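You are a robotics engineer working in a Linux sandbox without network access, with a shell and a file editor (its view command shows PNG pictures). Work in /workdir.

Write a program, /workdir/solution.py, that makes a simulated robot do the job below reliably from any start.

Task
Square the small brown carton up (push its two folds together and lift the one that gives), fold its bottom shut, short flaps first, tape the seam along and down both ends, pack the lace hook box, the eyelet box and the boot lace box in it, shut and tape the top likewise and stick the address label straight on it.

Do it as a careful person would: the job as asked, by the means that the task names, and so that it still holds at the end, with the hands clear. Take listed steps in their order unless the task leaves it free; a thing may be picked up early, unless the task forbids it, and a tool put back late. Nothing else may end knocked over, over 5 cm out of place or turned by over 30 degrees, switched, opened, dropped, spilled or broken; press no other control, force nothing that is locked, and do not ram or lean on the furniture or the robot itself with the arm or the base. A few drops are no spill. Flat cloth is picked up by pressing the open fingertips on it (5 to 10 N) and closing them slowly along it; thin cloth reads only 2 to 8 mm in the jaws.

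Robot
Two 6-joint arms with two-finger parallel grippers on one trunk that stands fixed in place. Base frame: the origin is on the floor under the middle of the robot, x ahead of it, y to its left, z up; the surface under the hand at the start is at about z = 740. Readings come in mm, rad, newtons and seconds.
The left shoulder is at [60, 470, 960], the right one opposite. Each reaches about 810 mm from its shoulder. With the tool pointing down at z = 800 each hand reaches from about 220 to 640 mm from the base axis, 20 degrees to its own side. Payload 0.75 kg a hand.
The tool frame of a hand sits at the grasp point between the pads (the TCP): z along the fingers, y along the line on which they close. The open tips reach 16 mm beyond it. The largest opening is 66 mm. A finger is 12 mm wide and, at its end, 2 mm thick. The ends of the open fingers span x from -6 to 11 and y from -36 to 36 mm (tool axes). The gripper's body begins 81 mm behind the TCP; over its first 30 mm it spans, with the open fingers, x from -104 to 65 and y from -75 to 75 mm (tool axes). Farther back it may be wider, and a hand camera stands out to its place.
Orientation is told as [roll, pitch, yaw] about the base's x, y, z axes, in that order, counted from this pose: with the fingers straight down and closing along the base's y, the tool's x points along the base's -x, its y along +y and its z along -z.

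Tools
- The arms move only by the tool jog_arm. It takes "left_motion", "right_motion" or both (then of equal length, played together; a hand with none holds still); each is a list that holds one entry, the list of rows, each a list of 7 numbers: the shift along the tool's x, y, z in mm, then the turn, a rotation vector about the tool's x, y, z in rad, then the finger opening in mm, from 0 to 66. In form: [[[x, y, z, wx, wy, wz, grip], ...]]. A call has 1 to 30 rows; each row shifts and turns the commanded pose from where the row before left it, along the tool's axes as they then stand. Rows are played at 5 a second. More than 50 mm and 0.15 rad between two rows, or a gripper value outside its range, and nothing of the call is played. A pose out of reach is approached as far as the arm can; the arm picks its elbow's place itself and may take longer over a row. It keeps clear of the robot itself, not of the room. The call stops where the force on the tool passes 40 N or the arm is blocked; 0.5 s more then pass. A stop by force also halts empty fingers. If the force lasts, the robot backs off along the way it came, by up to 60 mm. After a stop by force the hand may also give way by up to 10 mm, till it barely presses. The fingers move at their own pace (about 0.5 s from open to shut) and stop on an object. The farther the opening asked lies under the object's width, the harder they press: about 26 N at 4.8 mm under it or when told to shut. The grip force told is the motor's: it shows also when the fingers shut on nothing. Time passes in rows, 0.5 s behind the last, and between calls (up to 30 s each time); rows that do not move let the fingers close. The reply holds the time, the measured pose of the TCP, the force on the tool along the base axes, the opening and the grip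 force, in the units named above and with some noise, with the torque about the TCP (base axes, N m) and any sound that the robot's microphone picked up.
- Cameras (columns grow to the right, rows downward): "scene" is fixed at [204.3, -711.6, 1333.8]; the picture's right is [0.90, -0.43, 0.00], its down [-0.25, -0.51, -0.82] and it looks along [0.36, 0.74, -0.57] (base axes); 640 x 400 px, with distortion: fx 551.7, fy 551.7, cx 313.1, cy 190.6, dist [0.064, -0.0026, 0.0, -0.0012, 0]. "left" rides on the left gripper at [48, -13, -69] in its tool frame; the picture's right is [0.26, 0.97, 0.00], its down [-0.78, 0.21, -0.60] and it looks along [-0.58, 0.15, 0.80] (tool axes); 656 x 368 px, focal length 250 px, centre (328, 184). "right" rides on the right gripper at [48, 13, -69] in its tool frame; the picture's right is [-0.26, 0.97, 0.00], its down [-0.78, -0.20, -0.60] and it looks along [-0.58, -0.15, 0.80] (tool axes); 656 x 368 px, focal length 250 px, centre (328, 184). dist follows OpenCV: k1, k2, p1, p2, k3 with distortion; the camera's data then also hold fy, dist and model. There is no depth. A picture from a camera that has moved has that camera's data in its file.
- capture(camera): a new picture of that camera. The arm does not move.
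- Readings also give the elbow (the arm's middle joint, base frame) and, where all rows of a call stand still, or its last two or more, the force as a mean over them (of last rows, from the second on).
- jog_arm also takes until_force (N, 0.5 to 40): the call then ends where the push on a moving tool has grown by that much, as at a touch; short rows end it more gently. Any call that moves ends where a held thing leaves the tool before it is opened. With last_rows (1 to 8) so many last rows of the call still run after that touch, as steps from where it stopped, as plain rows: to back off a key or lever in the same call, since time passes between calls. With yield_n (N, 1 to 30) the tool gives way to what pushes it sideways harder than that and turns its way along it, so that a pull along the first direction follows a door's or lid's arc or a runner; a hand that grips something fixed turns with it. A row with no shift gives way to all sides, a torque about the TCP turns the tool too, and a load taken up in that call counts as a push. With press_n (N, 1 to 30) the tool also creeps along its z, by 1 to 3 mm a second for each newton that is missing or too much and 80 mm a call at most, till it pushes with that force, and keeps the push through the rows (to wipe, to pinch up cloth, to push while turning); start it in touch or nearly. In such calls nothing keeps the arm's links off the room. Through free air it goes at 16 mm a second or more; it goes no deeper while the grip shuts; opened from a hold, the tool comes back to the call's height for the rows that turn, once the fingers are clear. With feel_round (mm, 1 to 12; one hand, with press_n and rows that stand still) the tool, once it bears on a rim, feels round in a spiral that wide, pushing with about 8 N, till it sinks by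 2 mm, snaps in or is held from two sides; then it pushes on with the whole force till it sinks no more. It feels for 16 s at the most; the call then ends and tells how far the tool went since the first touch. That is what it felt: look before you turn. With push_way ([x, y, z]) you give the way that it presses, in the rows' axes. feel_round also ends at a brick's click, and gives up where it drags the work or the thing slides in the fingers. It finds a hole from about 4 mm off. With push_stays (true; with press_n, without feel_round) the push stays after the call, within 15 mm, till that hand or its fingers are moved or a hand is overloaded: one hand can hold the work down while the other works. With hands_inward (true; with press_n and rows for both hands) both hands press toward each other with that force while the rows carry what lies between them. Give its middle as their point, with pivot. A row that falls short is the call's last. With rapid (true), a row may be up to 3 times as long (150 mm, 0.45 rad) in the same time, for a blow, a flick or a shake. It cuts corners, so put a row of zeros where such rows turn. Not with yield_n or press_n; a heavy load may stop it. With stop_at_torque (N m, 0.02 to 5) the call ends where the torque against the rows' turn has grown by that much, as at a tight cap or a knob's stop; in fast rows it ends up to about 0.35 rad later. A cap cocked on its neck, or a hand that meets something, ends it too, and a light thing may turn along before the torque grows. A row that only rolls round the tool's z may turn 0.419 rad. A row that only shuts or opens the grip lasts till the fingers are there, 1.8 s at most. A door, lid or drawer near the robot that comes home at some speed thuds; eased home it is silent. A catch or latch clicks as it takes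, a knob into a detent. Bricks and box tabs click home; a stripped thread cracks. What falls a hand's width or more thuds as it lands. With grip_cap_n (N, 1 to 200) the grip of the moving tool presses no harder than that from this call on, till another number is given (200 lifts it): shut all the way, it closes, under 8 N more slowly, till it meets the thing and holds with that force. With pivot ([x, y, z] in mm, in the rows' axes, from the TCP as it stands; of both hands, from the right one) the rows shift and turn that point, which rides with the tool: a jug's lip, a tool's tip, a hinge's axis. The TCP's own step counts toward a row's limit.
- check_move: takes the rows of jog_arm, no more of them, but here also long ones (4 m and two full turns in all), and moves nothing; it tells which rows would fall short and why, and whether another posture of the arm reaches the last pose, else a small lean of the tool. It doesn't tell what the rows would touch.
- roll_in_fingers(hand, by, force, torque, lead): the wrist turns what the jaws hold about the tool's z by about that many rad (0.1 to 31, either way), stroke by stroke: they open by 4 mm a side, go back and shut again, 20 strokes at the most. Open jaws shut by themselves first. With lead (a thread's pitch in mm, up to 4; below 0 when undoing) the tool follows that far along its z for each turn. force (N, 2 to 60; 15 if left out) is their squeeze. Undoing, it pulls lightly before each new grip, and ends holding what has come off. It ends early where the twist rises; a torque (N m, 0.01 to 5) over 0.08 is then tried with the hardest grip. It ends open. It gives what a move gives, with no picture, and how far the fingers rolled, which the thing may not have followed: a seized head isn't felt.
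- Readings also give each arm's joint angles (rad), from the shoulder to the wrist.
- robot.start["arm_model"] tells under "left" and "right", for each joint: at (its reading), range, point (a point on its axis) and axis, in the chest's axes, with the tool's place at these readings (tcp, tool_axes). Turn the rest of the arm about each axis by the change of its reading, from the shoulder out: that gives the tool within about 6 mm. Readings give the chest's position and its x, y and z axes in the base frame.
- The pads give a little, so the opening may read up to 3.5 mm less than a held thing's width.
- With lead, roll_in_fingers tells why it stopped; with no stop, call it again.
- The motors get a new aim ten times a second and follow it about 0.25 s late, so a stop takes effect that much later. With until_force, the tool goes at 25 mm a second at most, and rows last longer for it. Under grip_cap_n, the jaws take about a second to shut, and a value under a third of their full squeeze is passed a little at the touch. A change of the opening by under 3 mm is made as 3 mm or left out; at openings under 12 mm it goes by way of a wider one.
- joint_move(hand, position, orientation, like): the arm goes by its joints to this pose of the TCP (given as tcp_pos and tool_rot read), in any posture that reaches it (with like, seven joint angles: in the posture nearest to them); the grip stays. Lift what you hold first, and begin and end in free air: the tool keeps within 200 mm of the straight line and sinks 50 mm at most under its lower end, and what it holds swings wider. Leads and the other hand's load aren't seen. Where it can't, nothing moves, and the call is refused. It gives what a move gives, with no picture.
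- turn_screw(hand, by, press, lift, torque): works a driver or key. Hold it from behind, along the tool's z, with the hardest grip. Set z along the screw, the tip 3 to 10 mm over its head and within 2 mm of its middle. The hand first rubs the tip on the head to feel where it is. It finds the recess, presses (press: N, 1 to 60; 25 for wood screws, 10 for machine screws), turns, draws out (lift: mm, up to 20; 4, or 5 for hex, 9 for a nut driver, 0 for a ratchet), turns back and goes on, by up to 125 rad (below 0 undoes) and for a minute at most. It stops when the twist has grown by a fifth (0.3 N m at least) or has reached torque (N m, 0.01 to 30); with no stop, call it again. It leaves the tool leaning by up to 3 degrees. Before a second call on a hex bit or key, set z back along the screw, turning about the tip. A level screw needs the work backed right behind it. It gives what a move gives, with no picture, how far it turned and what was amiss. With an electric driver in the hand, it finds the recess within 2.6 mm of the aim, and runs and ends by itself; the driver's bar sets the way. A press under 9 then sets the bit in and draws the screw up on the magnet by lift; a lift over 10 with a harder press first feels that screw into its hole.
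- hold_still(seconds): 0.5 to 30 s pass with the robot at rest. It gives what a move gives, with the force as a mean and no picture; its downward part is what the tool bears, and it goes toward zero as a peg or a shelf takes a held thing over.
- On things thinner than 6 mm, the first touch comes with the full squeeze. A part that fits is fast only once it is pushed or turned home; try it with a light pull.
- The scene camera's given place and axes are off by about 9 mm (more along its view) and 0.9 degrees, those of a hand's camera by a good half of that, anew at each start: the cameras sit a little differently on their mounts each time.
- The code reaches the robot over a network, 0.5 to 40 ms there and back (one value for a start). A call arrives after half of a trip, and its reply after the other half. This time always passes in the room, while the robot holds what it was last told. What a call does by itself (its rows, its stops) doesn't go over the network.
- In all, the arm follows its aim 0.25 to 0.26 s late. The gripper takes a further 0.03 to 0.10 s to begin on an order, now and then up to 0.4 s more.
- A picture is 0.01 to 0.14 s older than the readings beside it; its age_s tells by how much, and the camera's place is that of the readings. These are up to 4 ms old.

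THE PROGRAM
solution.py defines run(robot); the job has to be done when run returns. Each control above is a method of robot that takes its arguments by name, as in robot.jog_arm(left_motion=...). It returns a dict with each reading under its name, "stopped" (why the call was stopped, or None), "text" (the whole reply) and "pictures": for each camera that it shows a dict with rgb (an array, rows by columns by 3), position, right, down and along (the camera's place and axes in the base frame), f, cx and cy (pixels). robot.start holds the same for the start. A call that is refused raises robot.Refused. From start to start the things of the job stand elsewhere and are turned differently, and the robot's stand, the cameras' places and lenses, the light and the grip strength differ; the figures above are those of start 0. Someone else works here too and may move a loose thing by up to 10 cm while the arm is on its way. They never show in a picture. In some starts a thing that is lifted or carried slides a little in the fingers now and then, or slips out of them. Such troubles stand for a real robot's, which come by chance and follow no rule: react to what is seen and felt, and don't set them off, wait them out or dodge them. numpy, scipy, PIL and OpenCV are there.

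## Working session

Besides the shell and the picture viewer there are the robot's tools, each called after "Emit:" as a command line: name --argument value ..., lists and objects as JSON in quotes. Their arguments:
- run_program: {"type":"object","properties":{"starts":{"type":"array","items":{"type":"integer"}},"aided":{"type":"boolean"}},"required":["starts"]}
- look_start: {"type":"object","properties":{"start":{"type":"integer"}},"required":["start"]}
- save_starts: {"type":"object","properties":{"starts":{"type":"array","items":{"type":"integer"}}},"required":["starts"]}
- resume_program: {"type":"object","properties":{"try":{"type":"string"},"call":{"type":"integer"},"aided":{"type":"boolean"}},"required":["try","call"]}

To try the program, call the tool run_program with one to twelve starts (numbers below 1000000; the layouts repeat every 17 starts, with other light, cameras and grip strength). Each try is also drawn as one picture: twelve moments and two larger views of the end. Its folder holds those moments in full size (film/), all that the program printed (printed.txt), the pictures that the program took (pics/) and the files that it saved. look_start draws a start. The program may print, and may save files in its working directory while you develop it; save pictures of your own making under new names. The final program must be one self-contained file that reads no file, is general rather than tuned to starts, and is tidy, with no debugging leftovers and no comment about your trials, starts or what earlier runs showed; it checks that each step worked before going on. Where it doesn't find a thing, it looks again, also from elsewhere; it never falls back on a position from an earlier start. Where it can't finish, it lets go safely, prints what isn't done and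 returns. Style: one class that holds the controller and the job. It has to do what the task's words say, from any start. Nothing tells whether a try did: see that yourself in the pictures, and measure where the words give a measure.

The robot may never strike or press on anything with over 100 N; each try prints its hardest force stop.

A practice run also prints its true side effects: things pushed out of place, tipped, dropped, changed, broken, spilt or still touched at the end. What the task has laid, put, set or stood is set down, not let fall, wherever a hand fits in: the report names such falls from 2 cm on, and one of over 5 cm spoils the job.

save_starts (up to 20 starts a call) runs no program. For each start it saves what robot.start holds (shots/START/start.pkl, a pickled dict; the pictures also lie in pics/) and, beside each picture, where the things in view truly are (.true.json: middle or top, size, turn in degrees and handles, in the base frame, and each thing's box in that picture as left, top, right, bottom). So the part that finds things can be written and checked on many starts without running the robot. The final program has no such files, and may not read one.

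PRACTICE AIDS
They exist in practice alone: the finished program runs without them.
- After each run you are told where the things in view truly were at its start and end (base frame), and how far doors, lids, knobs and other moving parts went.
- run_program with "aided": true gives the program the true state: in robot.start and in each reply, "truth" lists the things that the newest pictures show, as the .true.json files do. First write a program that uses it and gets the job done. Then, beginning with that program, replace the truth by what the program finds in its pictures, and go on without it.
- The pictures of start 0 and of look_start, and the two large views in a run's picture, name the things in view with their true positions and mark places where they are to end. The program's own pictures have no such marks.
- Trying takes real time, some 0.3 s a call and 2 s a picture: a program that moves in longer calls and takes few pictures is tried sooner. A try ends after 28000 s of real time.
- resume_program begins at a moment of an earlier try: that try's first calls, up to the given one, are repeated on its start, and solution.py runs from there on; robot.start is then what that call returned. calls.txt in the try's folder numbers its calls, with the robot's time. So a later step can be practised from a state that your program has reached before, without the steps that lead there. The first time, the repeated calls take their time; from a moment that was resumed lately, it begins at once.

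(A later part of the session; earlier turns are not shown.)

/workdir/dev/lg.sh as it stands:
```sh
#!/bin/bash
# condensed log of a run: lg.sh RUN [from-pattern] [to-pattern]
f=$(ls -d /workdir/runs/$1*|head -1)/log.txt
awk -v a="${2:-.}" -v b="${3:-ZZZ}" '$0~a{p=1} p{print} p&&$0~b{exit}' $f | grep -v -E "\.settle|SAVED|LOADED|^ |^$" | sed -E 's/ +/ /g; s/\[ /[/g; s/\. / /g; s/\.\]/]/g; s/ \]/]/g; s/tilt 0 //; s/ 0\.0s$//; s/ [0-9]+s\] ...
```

```bash
cd /workdir; W=210 dev/lg.sh 088_start34 "===== pack2" "TROUBLE" | sed -E 's/TRUE \[[^]]*\] [-0-9.]+ W.*//' | tail -12;  W=230 dev/lg.sh 088_start34 "TROUBLE pack2" "===== crease2" | grep -E "measure boot" | head -5; W=230 dev/lg.sh 088_start34 "===== crease2" "TROUBLE" | cut -c1-200
```

```text
[640] .set_down:466 L tip[282.9 -19.9 770.3] m[-0 0.1 -0.7] F[0 -2 4] w42.5 g32.7 
[641] .set_down:469 L tip[283.5 -21.2 766.3] m[0.5 -1.2 3.3] F[0 -2 7] w42.5 g32.6 
[642] .set_down:469 L tip[283.2 -21.7 765.3] m[0.2 -1.7 6.3] F[-1 -2 14] w42.5 g33.0 
[643] .set_down:471 L tip[283.1 -21.6 765.4] m[0.1 -1.6 3.4] F[2 -5 -2] w42.5 g33.0 
[644] .fingers:477 L tip[282.1 -19.6 763.7] m[-0.9 0.4 1.7] F[3 -10 -2] 
[645] .lay_down:1599 L tip[281.5 -19.8 850.2] m[-1.5 0.2 -1.8] F[1 1 -7] 
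[646] choose right (180, 76, 22, -4) room 16 [59 40 68 12 80 -124]
[649] measure boot lace box [99] from [280 -20 0 740] to [283 -17.9 -0.7 740] sup 1.00 sh 0.95 TRUE [286.0, -20.0, 755.0] 90.0 tilt 0
[650] .pick:1559 R tip[260.8 -19.8 781.8] m[1 -2.1 0.1] F[2 3 4] 
[654] .pick:1561 R tip[259.4 -19.7 757.6] m[-0.4 -2.1 0.8] F[2 3 4] 
[656] .fingers:477 R tip[259.6 -16.9 756.7] m[-0.2 0.7 -0.1] F[-4 -7 3] 
[656] TROUBLE pack2 the fingers missed the boot lace box @pack>pick
[681] measure boot lace box [105] from [283 -17.9 -0.7 740] to [343.3 21.9 -0.5 740] sup 0.97 sh 0.94 TRUE [346.0, 22.0, 755.0] 91.0 tilt 0
[684] measure boot lace box [106] from [343.3 21.9 -0.5 740] to [342.5 21.9 -0.4 740] sup 1.00 sh 0.94 TRUE [346.0, 22.0, 755.0] 91.0 tilt 0
[708] measure boot lace box [107] from [365.4 -176.7 143.1 783] to [363.5 -173.8 143.3 783] sup 0.72 sh 0.88 TRUE [370.0, -173.0, 796.0] -126.0 tilt 5
[709] ===== crease2
[709] choose right 1 room 23 [46 48 37 7 95 -97]
[711] .crease_short_flap:1280 R tip[432 -53.6 888.3] m[-1 -0.4 -4.7] F[18 18 2] 
[713] .crease_short_flap:1284 R tip[414.9 -80.8 899.9] m[1.9 -0.8 3.9] F[17 19 1] TRUE [368.7 -178.9 792] 54.0 tilt 90 W 87.7 {leftB: 90, frontB: 90, backB: 90, rightB: 90, rightT: 8}
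[714] .crease_short_flap:1284 R tip[406.8 -90.8 898.9] m[2.6 0.8 9.9] F[14 16 4] TRUE [361.7 -187.9 792] 54.0 tilt 90 W 87.7 {leftB: 90, frontB: 90, backB: 90, rightB: 90, rightT: 15}
[715] .crease_short_flap:1284 R tip[403 -97.3 888.7] m[3.8 1.1 13.7] F[12 13 5] w50.2 g0.1 TRUE [356.7 -194.9 792] 54.0 tilt 90 W 87.7 {leftB: 90, frontB: 90, backB: 90, rightB: 90, rightT: 24}
[716] .crease_short_flap:1284 R tip[400.5 -99.3 868.9] m[2.9 1 11.9] F[4 6 11] TRUE [352.7 -199.9 792] 54.0 tilt 90 W 87.7 {leftB: 90, frontB: 90, backB: 90, rightB: 90, rightT: 41}
[717] .crease_short_flap:1284 R tip[399 -101.7 816.7] m[2 -0.6 7.7] F[2 2 9] TRUE [352.7 -199.9 792] 54.0 tilt 90 W 87.7 {leftB: 90, frontB: 90, backB: 90, rightB: 90, rightT: 138}
[718] .fingers:477 R tip[398.7 -101.8 813.9] m[1.6 -0.6 4.9] F[-4 -2 6] w20.1 g6.6 TRUE [363.7 -185.9 792] 54.0 tilt 90 W 87.7 {leftB: 90, frontB: 90, backB: 90, rightB: 90, rightT: 146}
[719] .wait 66.0 20.1 6.6 TRUE [363.7 -185.9 792] 54.0 tilt 90 W 87.7 {leftB: 90, frontB: 90, backB: 90, rightB: 90, rightT: 146}
[720] .fingers:477 R tip[398.6 -102.2 812.6] m[1.5 -1.1 3.6] F[-3 -3 4] TRUE [363.7 -185.9 792] 54.0 tilt 90 W 87.7 {leftB: 90, frontB: 90, backB: 90, rightB: 90, rightT: 125}
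[721] .crease_short_flap:1288 R tip[399.4 -103.8 852.8] m[2.3 -2.6 3.8] F[-1 0 -7] TRUE [363.7 -185.9 792] 54.0 tilt 90 W 87.7 {leftB: 90, frontB: 90, backB: 90, rightB: 90, rightT: 89}
[722] .crease_short_flap:1289 R tip[399.5 -103 943.3] m[2.4 -1.8 4.3] F[-1 -1 -6] 
[726] measure carton [108, 109] from [365.4 -176.7 53.1 91.7 1.9 90 2.9 0.4] to [355.3 -189.7 52.7 94.4 1.8 90 3.5 1.9] sup 0.91 sh 0.84 TRUE [363.7 -185.9 792] 54.0 tilt 90 W 87.7 {leftB: 90, frontB:
[726] choose right 1 room 68 [38 -12 127 7 67 -108]
[728] .crease_short_flap:1280 R tip[253.8 -291 892.2] m[0.2 -0.8 -0.8] F[1 0 6] 
[729] .crease_short_flap:1284 R tip[272.5 -265.3 896] m[-1.4 -1.7 -0] F[-8 -8 -2] TRUE [363.7 -185.9 792] 54.0 tilt 90 W 87.7 {leftB: 90, frontB: 90, backB: 90, rightB: 90, leftT: 7, rightT: 89}
[730] .crease_short_flap:1284 R tip[281.4 -252.8 890.9] m[-1.3 -0.7 1.9] F[-9 -9 4] w35.0 g0.0 TRUE [366.7 -181.9 792] 54.0 tilt 90 W 87.7 {leftB: 90, frontB: 90, backB: 90, rightB: 90, leftT: 22, rig
[731] .crease_short_flap:1284 R tip[287.6 -246.4 878.5] m[-0.3 -1.2 3.5] F[-8 -8 6] TRUE [373.7 -172.9 792] 54.0 tilt 90 W 87.7 {leftB: 90, frontB: 90, backB: 90, rightB: 90, leftT: 33, rightT: 89}
[732] .crease_short_flap:1284 R tip[289.9 -242.2 860.6] m[0.6 1.1 3.6] F[3 2 12] TRUE [375.7 -169.9 792] 54.0 tilt 90 W 87.7 {leftB: 90, frontB: 90, backB: 90, rightB: 90, leftT: 58, rightT: 89}
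[733] .crease_short_flap:1284 R tip[289.8 -242.1 812.6] m[-0.2 0.4 3.6] F[3 2 9] TRUE [375.7 -169.9 792] 54.0 tilt 90 W 87.7 {leftB: 90, frontB: 90, backB: 90, rightB: 90, leftT: 133, rightT: 89}
[734] !! jog_arm [stopped in row 3 (right hand): the held thing left the tool; the commanded pose is now the measured one] [0.1 0.4 -0.1] [3.9 2.2 0.9]
[734] .fingers:477 R tip[288.5 -242.9 810.1] m[0 0 0] F[4 2 1] TRUE [370.9 -176.9 792] 53.0 tilt 90 W 87.7 {leftB: 90, frontB: 90, backB: 90, rightB: 90, leftT: 156, rightT: 89}
[735] .wait 66.0 19.5 1.3 TRUE [370.9 -176.9 792] 53.0 tilt 90 W 87.7 {leftB: 90, frontB: 90, backB: 90, rightB: 90, leftT: 154, rightT: 89}
[736] .fingers:477 R tip[288 -242.8 810.9] m[-0.4 0.1 0.8] F[-1 0 -4] TRUE [370.9 -176.9 792] 53.0 tilt 90 W 87.7 {leftB: 90, frontB: 90, backB: 90, rightB: 90, leftT: 129, rightT: 89}
[737] .crease_short_flap:1288 R tip[290.7 -240.9 854.3] m[2.2 2 4.3] F[-1 -1 -8] TRUE [370.9 -176.9 792] 53.0 tilt 90 W 87.7 {leftB: 90, frontB: 90, backB: 90, rightB: 90, leftT: 90, rightT: 89}
[738] .crease_short_flap:1289 R tip[288.2 -243.3 943.2] m[-0.3 -0.5 3.1] F[-1 1 -8] 
[738] TROUBLE crease2 the fingers missed the short flap @crease_short_flaps>crease_short_flap
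```

```bash
cd /workdir && wc -l src/*.py && cat src/10_head.py src/20_motion.py
```

```text
  311 src/10_head.py
  335 src/20_motion.py
  212 src/30_vision.py
  131 src/40_survey.py
  222 src/50_square.py
  333 src/60_shut.py
  183 src/70_pack.py
   56 src/80_job.py
    4 src/90_run.py
 1787 total
"""Square up, shut, tape, fill and label the small brown carton.

Lengths are in mm and forces in N. Joint angles are in rad, all other angles in degrees. A pose is a tuple
(position, axes) or (position, axes, force that the tool is to exert), in the base frame.
"""
from contextlib import contextmanager, suppress
from functools import partial
from itertools import product
from types import SimpleNamespace as Record

import cv2
import numpy as np
from scipy.ndimage import map_coordinates
from scipy.optimize import least_squares
from scipy.spatial.transform import Rotation

X, Y, Z = np.eye(3)
TABLE = 740.0

# The arms: shoulder, upper arm, forearm and hand, with six joints each.
SIDE = {'left': -1, 'right': 1}
UPPER_ARM, ELBOW_OFFSET, FOREARM, HAND = np.hypot(300, 60), np.arctan2(60, 300), 300.0, 200.0
JOINT_LOW = np.array([-3.054, -1.815, 0.035, -3.054, -1.8326, -3.054])
JOINT_HIGH = np.array([3.054, 1.2217, 3.1067, 3.054, 2.199, 3.054])
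JOINT_STEP = np.array([0.08, 0.08, 0.08, 0.13, 0.13, 0.14])
STIFFNESS = np.array([280, 240, 350, 55, 120, 14.0])  # N m per rad
FRICTION = np.array([3.3, 9, 8, 4.4, 5, 3.4]) / 1000  # rad by which a moving joint trails
SAG = np.array([0, 2.8, 1.4, 8, 2.5, 0]) / 1000  # rad per N m of the arm's own weight
DOWN = np.diag([-1.0, 1, -1])
FINGERTIP = np.array([3, 0, 17.0])

# Spheres (x, y, z, radius) in tool axes that cover a finger and the rest of the hand.
FINGER_SPHERES = np.array([[3, 2, 12, 6], [2, 4, 0, 9], [1, 6, -15, 13], [0, 6, -32, 19], [0, 6, -52, 25]], float)
HAND_SPHERES = np.array([[0, y, -85, 21] for y in (-58, -30, 0, 30, 58)] + [
    [54, 12, -82, 16], [54, -12, -82, 16], [32, 0, -98, 19], [-55, 0, -118, 25], [-92, 8, -119, 29],
    [-92, -8, -119, 29], [-10, 0, -120, 35], [-10, 0, -157, 35]], float)

# Places (middle, half size) that the arms keep out of: table, own base and mast, leaflet and wall.
ROOM = [((400, 0, TABLE - 200), (900, 1500, 200)), ((-40, 0, 650), (200, 900, 192)), ((-200, 0, 1200), (220, 200, 600)),
        ((820, -190, 900), (200, 230, 200)), ((920, 0, 1000), (200, 1500, 600))]

# Colours as (log red/green, log blue/green), counted from those of the green mat.
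COLOURS = {'mat': [(0, 0)], 'card': [(0.42, -0.175)], 'white': [(0.21, 0.16)], 'red': [(1.15, 0.03)],
           'amber': [(0.54, -0.45), (0.66, -0.75)], 'yellow': [(0.44, -1.15), (0.42, -0.75)], 'green': [(-0.32, -0.36)],
           'blue': [(-0.12, 0.58)], 'cloth': [(0.85, -0.3)]}

# The carton's half length, half width and half height between its creases, its flaps and its card.
LONG, SHORT, HIGH, FLAP, CARD = 100.0, 70.0, 50.5, 70.0, 3.5
GOODS = {'lace hook box': ('blue', (80, 50, 35)), 'eyelet box': ('yellow', (70, 50, 32)),
         'boot lace box': ('green', (115, 44, 30))}
# Where the carton is best worked on (x, y, yaw), and how far it may be placed off that.
FOLDING_SPOT, BOTTOM_SPOT, TOP_SPOT, TURNED_YAW = (350, -185, 92), (369, -180, 35), (364, -180, 53), 25
SHIFTS = sorted((np.hypot(x, y) / 12 + abs(yaw) / 4, (x, y, yaw))
                for x, y, yaw in product(range(-120, 121, 10), range(-120, 121, 10), (0, 4, -4, 8, -8)))
BOARD, LABEL, FEEDER = (140, 250, 9), (114, 76, 0.4), (118, 120, 75)

# Where the goods go in the carton (see by_carton), their lean on the way in, and the grasp's dip and offset.
STOWAGE = {'lace hook box': Record(along=-32, across=17, depth=94.5, lean=10, grasp=(66, 20)),
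           'eyelet box': Record(along=33, across=19, depth=94.5, lean=-10, grasp=(66, 18)),
           'boot lace box': Record(along=0, across=0, depth=60.5, lean=0, grasp=(76, 22))}
LABEL_GRASPS = list(product((40, 30, 48, 0, 15), (20, 28), (90, -90)))

# How a short flap is creased: the opening, and the leading fingertip's place inside and above the flap's crease.
CREASING = [(12, -34, 53), (21, 4, 56), (36, 26, 49), (51, 42, 35), (66, 52, 17), (66, 53, -31)]

# Ways to set the hands at the lying carton, in order of liking.
STOPS = [*product((0, 15, -15, 30, -30), (46, 50, 54), (90, -90)), (45, 46, -90), (-45, 46, 90)]
ROLLS = [(90,), (-90,)]
RAISINGS = [(heading, dip, early) for heading, dip in product((0, 20, -20, 35), (12, 20, 27)) for early in (0.3, 0.8)]

# The tape gun in its own axes: x from handle to nose, z along the axle of the roll.
GUN_ROLL, GUN_ROLLER, GUN_GRIP = np.array([33.5, 7, 0]), np.array([141.5, -50.5, 0]), np.array([-71, -17.5, -3])
GUN_WEIGHT, GUN_DROOP = 4.9, 5.5
GUN_PUSH, GUN_TWIST = 8, 7  # a firm push of the roller on a wall, and how far that twists the gun in the fingers
FAR_PITCHES, NEAR_PITCHES = (78, 75, 72), (38, 40, 41.5)
WALL = LONG + CARD + 12  # from the carton's middle to the roller's axle, with the roller on an end wall


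# ---------------------------------------------------------------------------------------------------- geometry

def unit(v):
    return np.asarray(v, float) / np.linalg.norm(v)


def level(azimuth):
    """The level direction at this angle from x."""
    return np.array([np.cos(np.radians(azimuth)), np.sin(np.radians(azimuth)), 0])


def bearing(v):
    return np.degrees(np.arctan2(v[1], v[0]))


def wrap(angle, period=360):
    return (angle + period / 2) % period - period / 2


def blend(a, b, angle):
    """The direction a, turned by the angle toward b."""
    return a * np.cos(np.radians(angle)) + b * np.sin(np.radians(angle))


def spin(axis, rad):
    """Rotations about base axis 0, 1 or 2, for one angle or an array of them."""
    i, j = (axis + 1) % 3, (axis + 2) % 3
    m = np.zeros(np.shape(rad) + (3, 3))
    m[..., axis, axis] = 1
    m[..., i, i] = m[..., j, j] = np.cos(rad)
    m[..., j, i], m[..., i, j] = np.sin(rad), -np.sin(rad)
    return m


def turn(vector):
    """The rotation with this rotation vector."""
    return Rotation.from_rotvec(np.radians(vector)).as_matrix()


def yawed(angle):
    return spin(2, np.radians(angle))


def rotvec(axes):
    return Rotation.from_matrix(axes).as_rotvec()


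def frame(z, x):
    """Tool axes with this z, and with x as near to the given direction as can be."""
    y = unit(np.cross(z, x))
    return np.c_[np.cross(y, unit(z)), y, unit(z)]


def pointing(azimuth, dip, roll=0):
    """Tool axes that point this way and this far under level; at roll 0 the hand's camera is underneath."""
    return yawed(azimuth) @ spin(1, np.radians(dip - 90)) @ DOWN @ yawed(roll)


def tip_at(point, axes, tip=FINGERTIP):
    """The pose that puts a point of the tool at a point of the room."""
    return point - axes @ tip, axes


def shifted(pose, by):
    return (pose[0] + by, *pose[1:])


def relative(place, pose):
    """A pose, told in the axes of a place."""
    return place[1].T @ (pose[0] - place[0]), place[1].T @ pose[1]


def absolute(place, pose):
    """A pose that is told in the axes of a place, told in the base frame."""
    return place[0] + place[1] @ pose[0], place[1] @ pose[1]


def between(a, b, step=25, twist=7):
    """Poses on the straight way from a to b, without a."""
    w = rotvec(b[1] @ a[1].T)
    n = int(max(np.linalg.norm(b[0] - a[0]) / step, np.degrees(np.linalg.norm(w)) / twist)) + 1
    return divide(a, b, n)


def divide(a, b, n):
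    t = np.arange(1, n + 1)[:, None] / n
    return list(zip(a[0] + (b[0] - a[0]) * t, Rotation.from_rotvec(rotvec(b[1] @ a[1].T) * t).as_matrix() @ a[1]))


# -------------------------------------------------------------------------------------------------- kinematics

def other(hand):
    return 'left' if hand == 'right' else 'right'


def shoulder(hand):
    return np.array([60, -470.0 * SIDE[hand], 960])


def chain(hand, q):
    """Where the links are at joint angles q (one set or many)."""
    s, q = SIDE[hand], np.asarray(q).T
    waist = spin(2, s * q[0])
    fore = waist @ spin(1, q[1] + q[2])
    rolled = fore @ spin(2, s * q[3])
    axes = rolled @ spin(1, q[4]) @ spin(2, s * q[5])
    elbow = shoulder(hand) + UPPER_ARM * (waist @ spin(1, q[1] + ELBOW_OFFSET))[..., 2]
    wrist = elbow + FOREARM * fore[..., 2]
    hinges = [s * waist[..., 2], waist[..., 1], waist[..., 1], s * fore[..., 2], rolled[..., 1], s * axes[..., 2]]
    return Record(tcp=wrist + HAND * axes[..., 2], axes=axes, elbow=elbow, wrist=wrist, hinges=np.array(hinges))


def forward(hand, q):
    links = chain(hand, q)
    return links.tcp, links.axes


def jacobian(hand, q, point=None):
    """How each joint shifts a point that rides on the tool, and turns the tool."""
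    links = chain(hand, q)
    pivots = np.array([shoulder(hand)] * 2 + [links.elbow] + [links.wrist] * 3)
    return np.c_[np.cross(links.hinges, (links.tcp if point is None else point) - pivots), links.hinges].T


def inverse(hand, poses, bend):
    """Joint angles along the poses, with the wrist bent to this side (1 or -1); NaN where they are too far."""
    s, axes = SIDE[hand], np.array([pose[1] for pose in poses])
    d = np.array([pose[0] for pose in poses]) - HAND * axes[..., 2] - shoulder(hand)
    cosine = ((d ** 2).sum(1) - UPPER_ARM ** 2 - FOREARM ** 2) / (2 * UPPER_ARM * FOREARM)
    elbow = np.arccos(np.where(np.abs(cosine) <= 1, cosine, np.nan))
    waist = np.arctan2(d[:, 1], d[:, 0])
    upper = (np.arctan2(np.hypot(d[:, 0], d[:, 1]), d[:, 2])
             - np.arctan2(FOREARM * np.sin(elbow), UPPER_ARM + FOREARM * np.cos(elbow)))
    m = (spin(2, waist) @ spin(1, upper + elbow)).transpose(0, 2, 1) @ axes
    first = np.unwrap(np.arctan2(bend * m[:, 1, 2], bend * m[:, 0, 2]))
    last = np.unwrap(np.arctan2(bend * m[:, 2, 1], -bend * m[:, 2, 0]))
    return np.c_[s * waist, upper - ELBOW_OFFSET, elbow + ELBOW_OFFSET, s * first,
                 bend * np.arccos(np.clip(m[:, 2, 2], -1, 1)), s * last]


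def joint_line(a, b):
    """Small joint steps from a to b."""
    return np.linspace(a, b, int(np.abs((b - a) / JOINT_STEP).max()) + 2)[1:]


def give(hand, q, sense, loads):
    """How far beyond q to aim the soft joints, for friction in this sense, weight, and loads (point, force)."""
    links = chain(hand, q)

    def torque(point, force):
        return jacobian(hand, q, point)[:3].T @ force / 1000

    weight = torque(links.wrist + links.axes @ [-15, 0, 90], 9 * Z)
    weight[:3] += torque((links.elbow + links.wrist) / 2, 9 * Z)[:3]
    weight[:2] += torque((links.elbow + shoulder(hand)) / 2, 8 * Z)[:2]
    friction = FRICTION + [0, 0.0013 * abs(weight[1]), 0, 0, 0, 0]
    load = sum(torque(links.tcp + links.axes @ point, force) for point, force in loads)
    return sense * friction + weight * SAG + load / STIFFNESS


# ------------------------------------------------------------------------- shapes: lists of convex sets of points

CORNERS = np.array(list(product((0, 1), repeat=3)), float)


def brick(low, high):
    return low + CORNERS * np.subtract(high, low)


def block(size, shift=0):
    """A box that stands on the origin, or this far along x from it."""
    return brick((shift - size[0] / 2, -size[1] / 2, 0), (shift + size[0] / 2, size[1] / 2, size[2]))


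def drum(middle, radius, low, high):
    return np.array([middle + radius * level(a) + Z * z for a in range(0, 360, 15) for z in (low, high)])


def placed(parts, origin, axes):
    return [origin + part @ axes.T for part in parts]


def dots(parts):
    """Points spread over the edges and faces of the parts."""
    points = np.vstack([(part[:, None] * t + part * (1 - t)).reshape(-1, 3) for part in parts for t in (0.25, 0.5)])
    return points[np.unique(np.round(points / 12) @ [1e6, 1e3, 1], return_index=True)[1]]


def gaps(points, boxes):
    """The distance from each point to the nearest box (middles, half sizes, axes); below 0 inside one."""
    middles, halves, axes = boxes
    beyond = np.abs(points[..., None, :, :] @ axes - middles[:, None] @ axes) - halves[:, None]
    return (np.linalg.norm(np.maximum(beyond, 0), axis=-1) + np.minimum(beyond.max(-1), 0)).min(-2)


def tube(skew, upper, lower):
    """The carton about its middle, long sides along x; flaps are listed from the -y side, anticlockwise."""
    corners = [X * LONG * a + level(skew) * SHORT * b for a, b in ((-1, -1), (1, -1), (1, 1), (-1, 1), (-1, -1))]
    parts = []
    for i, (a, b) in enumerate(zip(corners, corners[1:])):
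        along, high = unit(b - a), HIGH - CARD * (i % 2)
        out = np.cross(along, Z)
        parts.append(a - Z * high + CORNERS @ [b - a, out * CARD, Z * 2 * high])
        for up, angle in ((Z, min(upper[i], 90)), (-Z, lower[i])):
            edges = [b - a - 3 * along, blend(up, -out, angle) * FLAP, blend(out, up, angle) * CARD]
            parts.append(a + 1.5 * along + up * high + CORNERS @ edges)
    return parts


def lying_carton(at):
    """at: x, y and yaw of the wall on the table, and the angle to which the carton is open."""
    angle = np.clip(at[3], 0, 135)
    middle = np.r_[at[:2], TABLE + CARD] + blend(level(at[2]), Z, angle) * SHORT
    return placed(tube(angle, [0] * 4, [0] * 4), middle, yawed(at[2]) @ np.c_[X, Z, -Y])


def upturned_carton(at):
    """at: x, y, yaw, the angle of the corners, and the angles of the four flaps on top; it stands on the others."""
    return placed(tube(at[3], at[4:8], [0] * 4), np.r_[at[:2], TABLE + FLAP + HIGH], yawed(at[2]))


def upright_carton(at):
    return placed(tube(at[3], at[4:8], [90] * 4), np.r_[at[:2], TABLE + CARD + HIGH - 1], yawed(at[2]))


def resting(parts):
    """The shape of a rigid thing that stands level; at: x, y, yaw, z."""
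    return lambda at: placed(parts, np.r_[at[:2], at[3]], yawed(at[2]))


GUN_GRASP = GUN_GRIP, pointing(0, 35 - GUN_DROOP)
GUN_BODY = [brick((-153.5, -27.5, -16), (-26, -10, 14)), drum(GUN_ROLL, 52.5, -24, 24),
            brick((-40, -63, -29), (153, 0, 27))]


class Slipped(RuntimeError):
    """What the fingers held has left them."""


class CartonPacker:
    """The controller of both arms, the cameras, and the job."""

    def __init__(self, robot):
        self.robot, self.reply, self.heard = robot, robot.start, ''
        self.random = np.random.default_rng(0)
        self.things, self.mat_colour, self.nominal = {}, {}, {}
        self.gun_home, self.caught, self.torn = None, False, False
        self.mount = {camera: np.zeros(6) for camera in ('scene', *SIDE)}
        self.arm = {hand: Record(offset=np.zeros(6), grip=66.0, tip=FINGERTIP, held=None, loads=[],
                                 spheres=np.zeros((0, 4))) for hand in SIDE}
        for hand in SIDE:
            self.resync(hand)

    # ------------------------------------------------------------------------------------------------ readings

    def call(self, control, **arguments):
        self.reply = getattr(self.robot, control)(**arguments)
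        self.heard += ' '.join(line for line in self.reply['text'].split('\n') if 'heard' in line)
        return self.reply

    def read_pose(self, hand):
        axes = Rotation.from_euler('xyz', self.reply[hand + '_tool_rot']).as_matrix() @ DOWN
< truncated lines 352-391 >
...ive the joint angles to command for it."""
        arm = self.arm[hand]
        arm.sense, arm.goal = np.clip(arm.sense + (q - arm.goal) / 0.004, -1, 1), q
        return q - arm.offset + arm.bias + give(hand, q, arm.sense, [(arm.tip, arm.push)] + arm.loads)

    def anchor(self, hand, q):
        """Go to q by an absolute move, after which the commanded pose is known exactly."""
        arm = self.arm[hand]
        arm.bias = np.zeros(6)
        command = self.order(hand, q)
        arm.command, arm.adrift = forward(hand, command), False
        try:
            self.call('joint_move', hand=hand, position=arm.command[0].tolist(), like=np.insert(command, 2, 0).tolist(),
                      orientation=Rotation.from_matrix(arm.command[1] @ DOWN).as_euler('xyz').tolist())
        except self.robot.Refused:
            return self.resync(hand)
        self.heed([hand])

    def heed(self, hands):
        """Break off if the last move of these hands did not run to its end."""
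        stopped, text = self.reply['stopped'], self.reply['text']
        if stopped or 'out of reach' in text:
            for hand in SIDE if 'measured one' in text else hands:
                self.resync(hand)
            cause = stopped or 'out of reach'
            raise (Slipped if 'left the tool' in cause else RuntimeError)(f'the move was stopped ({cause})')

    def follow(self, paths, pushes=None):
        """Play equally long joint paths, with the force that each tool is to exert at each step."""
        rows = {hand: [] for hand in paths}
        for i in range(len(next(iter(paths.values())))):
            ends = {}
            for hand, path in paths.items():
                if pushes:
                    self.arm[hand].push = pushes[hand][i]
                ends[hand] = forward(hand, self.order(hand, path[i]))
            count = max(len(between(self.arm[hand].command, end, 48, 8.3)) for hand, end in ends.items())
            for hand, end in ends.items():
                arm = self.arm[hand]
                for p, axes in divide(arm.command, end, count):
                    back = arm.command[1].T
                    rows[hand].append(np.r_[back @ (p - arm.command[0]), rotvec(back @ axes), arm.grip].tolist())
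                    arm.command = p, axes
        for first in range(0, len(rows[hand]), 30):
            self.call('jog_arm', **{hand + '_motion': [rows[hand][first:first + 30]] for hand in rows})
            self.heed(rows)

    def play(self, **poses):
        """Pass through equally long lists of poses."""
        paths = {}
        for hand, way in poses.items():
            now = self.arm[hand].goal
            paths[hand] = path = inverse(hand, way, np.sign(now[4]))
            if not (self.reserve(hand, path).min() > 0 and np.abs(np.diff([now, *path], axis=0)).max() < 0.9):
                raise RuntimeError(f'the {hand} arm cannot reach its place')
        self.follow(paths, {hand: [pose[2] if len(pose) > 2 else np.zeros(3) for pose in way]
                            for hand, way in poses.items()})

    def move(self, step=25, rows=1, **targets):
        """Go straight to the poses, by at most this step a row, and change the push evenly on the way."""
        count = max(rows, *(len(between(self.aim(hand), pose, step)) for hand, pose in targets.items()))
        ways = {}
        for hand, pose in targets.items():
            pushes = np.linspace(self.arm[hand].push, pose[2] if len(pose) > 2 else np.zeros(3), count + 1)[1:]
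            ways[hand] = [(*at, push) for at, push in zip(divide(self.aim(hand), pose, count), pushes)]
        self.play(**ways)

    def nudge(self, hand, by, step=25):
        self.move(step, **{hand: shifted(self.aim(hand), by)})

    def settle(self, *hands, within=1.5):
        """In free air: trim the command till the joints are at their goal."""
        for _ in range(3):
            errors = {hand: self.arm[hand].goal - self.joints(hand) for hand in hands}
            off = [hand for hand in hands if np.linalg.norm(self.miss(hand)) > within or np.abs(errors[hand]).max() > 0.012]
            if not off:
                return
            for hand in off:
                arm, error = self.arm[hand], errors[hand]
                large = np.abs(error) > within / 1000
                arm.bias = np.clip(arm.bias + 0.8 * error * large, -0.05, 0.05)
                arm.sense = np.where(large, arm.sense + 0.7 * (np.sign(error) - arm.sense), arm.sense)
            self.follow({hand: [self.arm[hand].goal] for hand in off})

    def set_down(self, hand, rest, above=20):
        """From this far above a pose, lower the hand till its load stands, or a little below the pose."""
        self.move(15, **{hand: shifted(rest, above * Z)})
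        self.settle(hand)
        for height in range(above - 8, -6, -4):
            self.move(4, **{hand: shifted(rest, height * Z)})
            if self.miss(hand)[2] > 5:
                return self.move(4, **{hand: shifted(rest, (height + 3) * Z)})

    def fingers(self, hand, opening):
        """Open or shut the fingers, and give the width at which they end."""
        self.arm[hand].grip = float(opening)
        with suppress(Slipped):
            self.follow({hand: [self.arm[hand].goal] * 4})
        return self.width(hand)

    def wait(self, seconds):
        return self.call('hold_still', seconds=seconds)

    # ------------------------------------------------------------------------------------------------ planning

    def spheres(self, hand, path, opening):
        """Middles and radii of spheres that cover the arm (the first ten), its hand and its load along a path."""
        links = chain(hand, path)
        finger = FINGER_SPHERES + [0, opening / 2, 0, 0]
        local = np.vstack([finger, finger * [1, -1, 1, 1], HAND_SPHERES, self.arm[hand].spheres])
        upper = [shoulder(hand) + (links.elbow - shoulder(hand)) * t for t in (0, 0.33, 0.66, 1)]
        fore = [links.elbow + (links.wrist - links.elbow) * t for t in (0.2, 0.4, 0.55, 0.7, 0.85, 1)]
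        carried = links.tcp[:, None] + local[:, :3] @ links.axes.transpose(0, 2, 1)
        return np.concatenate([np.stack(upper + fore, 1), carried], 1), np.r_[62, [42] * 3, [35] * 6, local[:, 3]]

    def obstacles(self, ignore=()):
        """Upright boxes (middles, half sizes, axes) round the room's fixtures and the parts of all known things."""
        boxes = [(middle, half, np.eye(3)) for middle, half in ROOM['table' in ignore:]]
        for name, thing in self.things.items():
            if name not in ignore:
                axes = yawed(thing.at[2])
                for part in (thing.bulk or thing.shape)(thing.at):
                    low, high = (part @ axes).min(0), (part @ axes).max(0)
                    boxes.append((axes @ (low + high) / 2, (high - low) / 2, axes))
        arms = {hand: self.spheres(hand, arm.goal[None], arm.grip) for hand, arm in self.arm.items()
                if hand not in ignore}
        return Record(boxes=[np.array(column) for column in zip(*boxes)], arms=arms)

    def reserve(self, hand, path):
        """At each step of a path, by how much the joint that is nearest to a limit could still turn."""
        readings = path - self.arm[hand].offset
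        return np.minimum(readings - JOINT_LOW, JOINT_HIGH - readings).min(1)

    def room(self, hand, path, obstacles, opening=None):
        """The clearance at each step of a joint path; nearness to a joint's limit counts as want of room."""
        points, radii = self.spheres(hand, path, self.arm[hand].grip if opening is None else opening)
        rooms = [(gaps(points[:, 2:], obstacles.boxes) - radii[2:]).min(1)]

        def apart(a, a_radii, b, b_radii):
            return (np.linalg.norm(a[:, :, None] - b[:, None], axis=3) - a_radii[:, None] - b_radii).min((1, 2))

        rooms += [apart(points, radii, *arm) for name, arm in obstacles.arms.items() if name != hand]
        rooms.append(apart(points[:, 10:], radii[10:], points[:, :7], radii[:7]))
        rooms.append(300 * self.reserve(hand, path) - 8)
        stretch = np.linalg.norm(points[:, 9] - shoulder(hand), axis=1)
        rooms += [stretch - 125, 2 * (602 - stretch)]
        return np.nan_to_num(np.min(rooms, 0), nan=-1000)

    def leeway(self, parts, *ignore, fixtures=True):
        """How far the parts keep from all things but those named, the room's fixtures and the table's edge."""
        points, boxes = dots(parts), self.obstacles((*ignore, *SIDE)).boxes
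        room = gaps(points, [column[1 if fixtures else len(ROOM):] for column in boxes]).min()
        return min(room, points[:, 0].min() - 185) if fixtures else room

    @contextmanager
    def supposing(self, name, at):
        """Plan as if a thing were at another place."""
        thing = self.things[name]
        before, thing.at = thing.at, at
        try:
            yield
        finally:
            thing.at = before

    def choose(self, hand, options, ignore=(), opening=None, enough=12):
        """Of (choice, poses) in order of liking, the first that has room all along, else the roomiest.

        Gives the choice, the joint angles for its first pose, and its least room.
        """
        obstacles, best = self.obstacles(ignore), Record(room=-np.inf, choice=None)
        for choice, poses in options:
            way = poses[:1] + [pose for a, b in zip(poses, poses[1:]) for pose in between(a, b)]
            paths = [inverse(hand, way, bend) for bend in (1, -1)]
            for path in sorted(paths, key=lambda path: np.abs(path[:, [3, 5]]).max(0).sum()):
                if self.reserve(hand, path).min() > 0:
                    room = min(self.room(hand, path, obstacles, opening).min(), 200 * np.abs(path[:, 4]).min() - 25)
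                    if room > best.room + 2:
                        best = Record(choice=choice, start=path[0], end=path[-1], room=room)
                    if best.room >= enough:
                        return best
        return best

    def prepare(self, hand, options, ignore=(), opening=None, enough=12):
        """Choose among the options and go to the first pose of the chosen one."""
        best = self.choose(hand, options, ignore, opening, enough)
        if best.room < -3:
            raise RuntimeError(f'there is no room for the {hand} hand')
        self.travel(hand, best.start, opening)
        return best.choice

    def route(self, hand, goal, opening, first=0, margin=18):
        """A joint path to the goal that keeps clear of everything: straight, or by way of random detours."""
        start, obstacles = self.arm[hand].goal, self.obstacles()
        ends = self.room(hand, np.array([start, goal]), obstacles, opening)
        found = []
        for attempt in range(first, 900):
            if found and (attempt == 1 or attempt > 60):
                break
            vias = self.detour(hand, start, goal, attempt)
            path = np.vstack([joint_line(a, b) for a, b in zip([start] + vias, vias + [goal])])
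            if (found and len(path) >= len(found[-1])) or (first and not vias):
                continue
            steps = np.arange(len(path))
            need = np.minimum(margin - attempt / 70, np.minimum(ends[0] + steps, ends[1] + steps[::-1]) - 1)
            if (self.room(hand, path, obstacles, opening) >= need).all():
                found.append(path)
        if not found:
            raise RuntimeError(f'there is no free way for the {hand} arm')
        return found[-1]

    def detour(self, hand, start, goal, attempt):
        """Via points for a route: none at first, then above its ends and off its middle, ever farther."""
        if attempt == 0:
            return []
        scale, vias = min(1.0, 0.3 + attempt / 200), []
        for q in (start, goal):
            lift = (Z + self.random.normal(0, 0.4, 3)) * self.random.uniform(0, 220) * scale
            vias.append(inverse(hand, [shifted(forward(hand, q), lift)], np.sign(q[4]))[0])
        middle = (vias[0] + vias[1]) / 2 + scale * self.random.normal([0, -0.3, 0, 0, 0, 0], [0.3, 0.4, 0.4, 1, 1, 1])
        return [via for via in (vias[0], middle, vias[1]) if self.random.random() < 0.6 and np.isfinite(via).all()]

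    def travel(self, hand, goal, opening=None):
        """Go to these joint angles round all that is in the way, and set the fingers meanwhile."""
        arm = self.arm[hand]
        for attempt in range(4):
            path = self.route(hand, goal, max(arm.grip, opening or 0), attempt)
            arm.bias, arm.push = np.zeros(6), np.zeros(3)
            try:
                if arm.adrift and self.room(hand, arm.goal[None], self.obstacles())[0] > 15:
                    self.anchor(hand, path[0])
                arm.grip = arm.grip if opening is None else float(opening)
                self.sweep(hand, np.vstack([path, goal]))
            except RuntimeError as trouble:
                if 'out of reach' not in str(trouble):
                    raise
            if np.abs(self.joints(hand) - goal).max() < 0.2 and not (attempt == 0 and arm.adrift):
                return
            self.resync(hand)
        raise RuntimeError(f'the {hand} arm did not get to its place')

    def sweep(self, hand, path):
        """Follow a joint path; where the wrist is nearly straight, rows are ambiguous, so go by the joints there."""
        straight = np.abs(np.r_[self.arm[hand].goal[4], path[:, 4]] - self.arm[hand].offset[4]) < 0.25
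        straight = straight[1:] | straight[:-1]
        for part in np.split(np.arange(len(path)), np.flatnonzero(np.diff(straight)) + 1):
            if straight[part[0]]:
                for i in part[::-5][::-1]:
                    self.anchor(hand, path[i])
            else:
                self.follow({hand: path[part]})

    def withdraw(self, hand, distance=110):
        """Draw the hand away from what it is at, by the roomiest straight way."""
        pose, obstacles, bend = self.aim(hand), self.obstacles(), np.sign(self.arm[hand].goal[4])
        ways = [divide(pose, shifted(pose, distance * unit(up * Z - back * pose[1][:, 2])), 6)
                for up, back in ((1, 0), (1, 1), (0, 1))]
        rooms = [np.minimum(self.room(hand, inverse(hand, way, bend), obstacles), 20).sum() for way in ways]
        self.play(**{hand: ways[np.argmax(rooms)]})

    def park(self, hand):
        """Take a hand out of the way, high up on its own side and out of the scene camera's line of sight."""
        spots = np.array([[waist, lean, elbow, 0, 1.2, 0] for waist in (0, -0.4, -0.8)
                          for lean, elbow in ((-0.45, 1.9), (-1.0, 2.4))])
        sight = np.linspace(self.nominal['scene'][0], (400, -150, 820), 20)
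        off_sight = np.linalg.norm(self.spheres(hand, spots, 66)[0][:, 3:, None] - sight, axis=3).min((1, 2))
        merit = np.minimum(off_sight, 170) + 10 * np.minimum(self.room(hand, spots, self.obstacles()), 30)
        self.travel(hand, spots[merit.argmax()])
```

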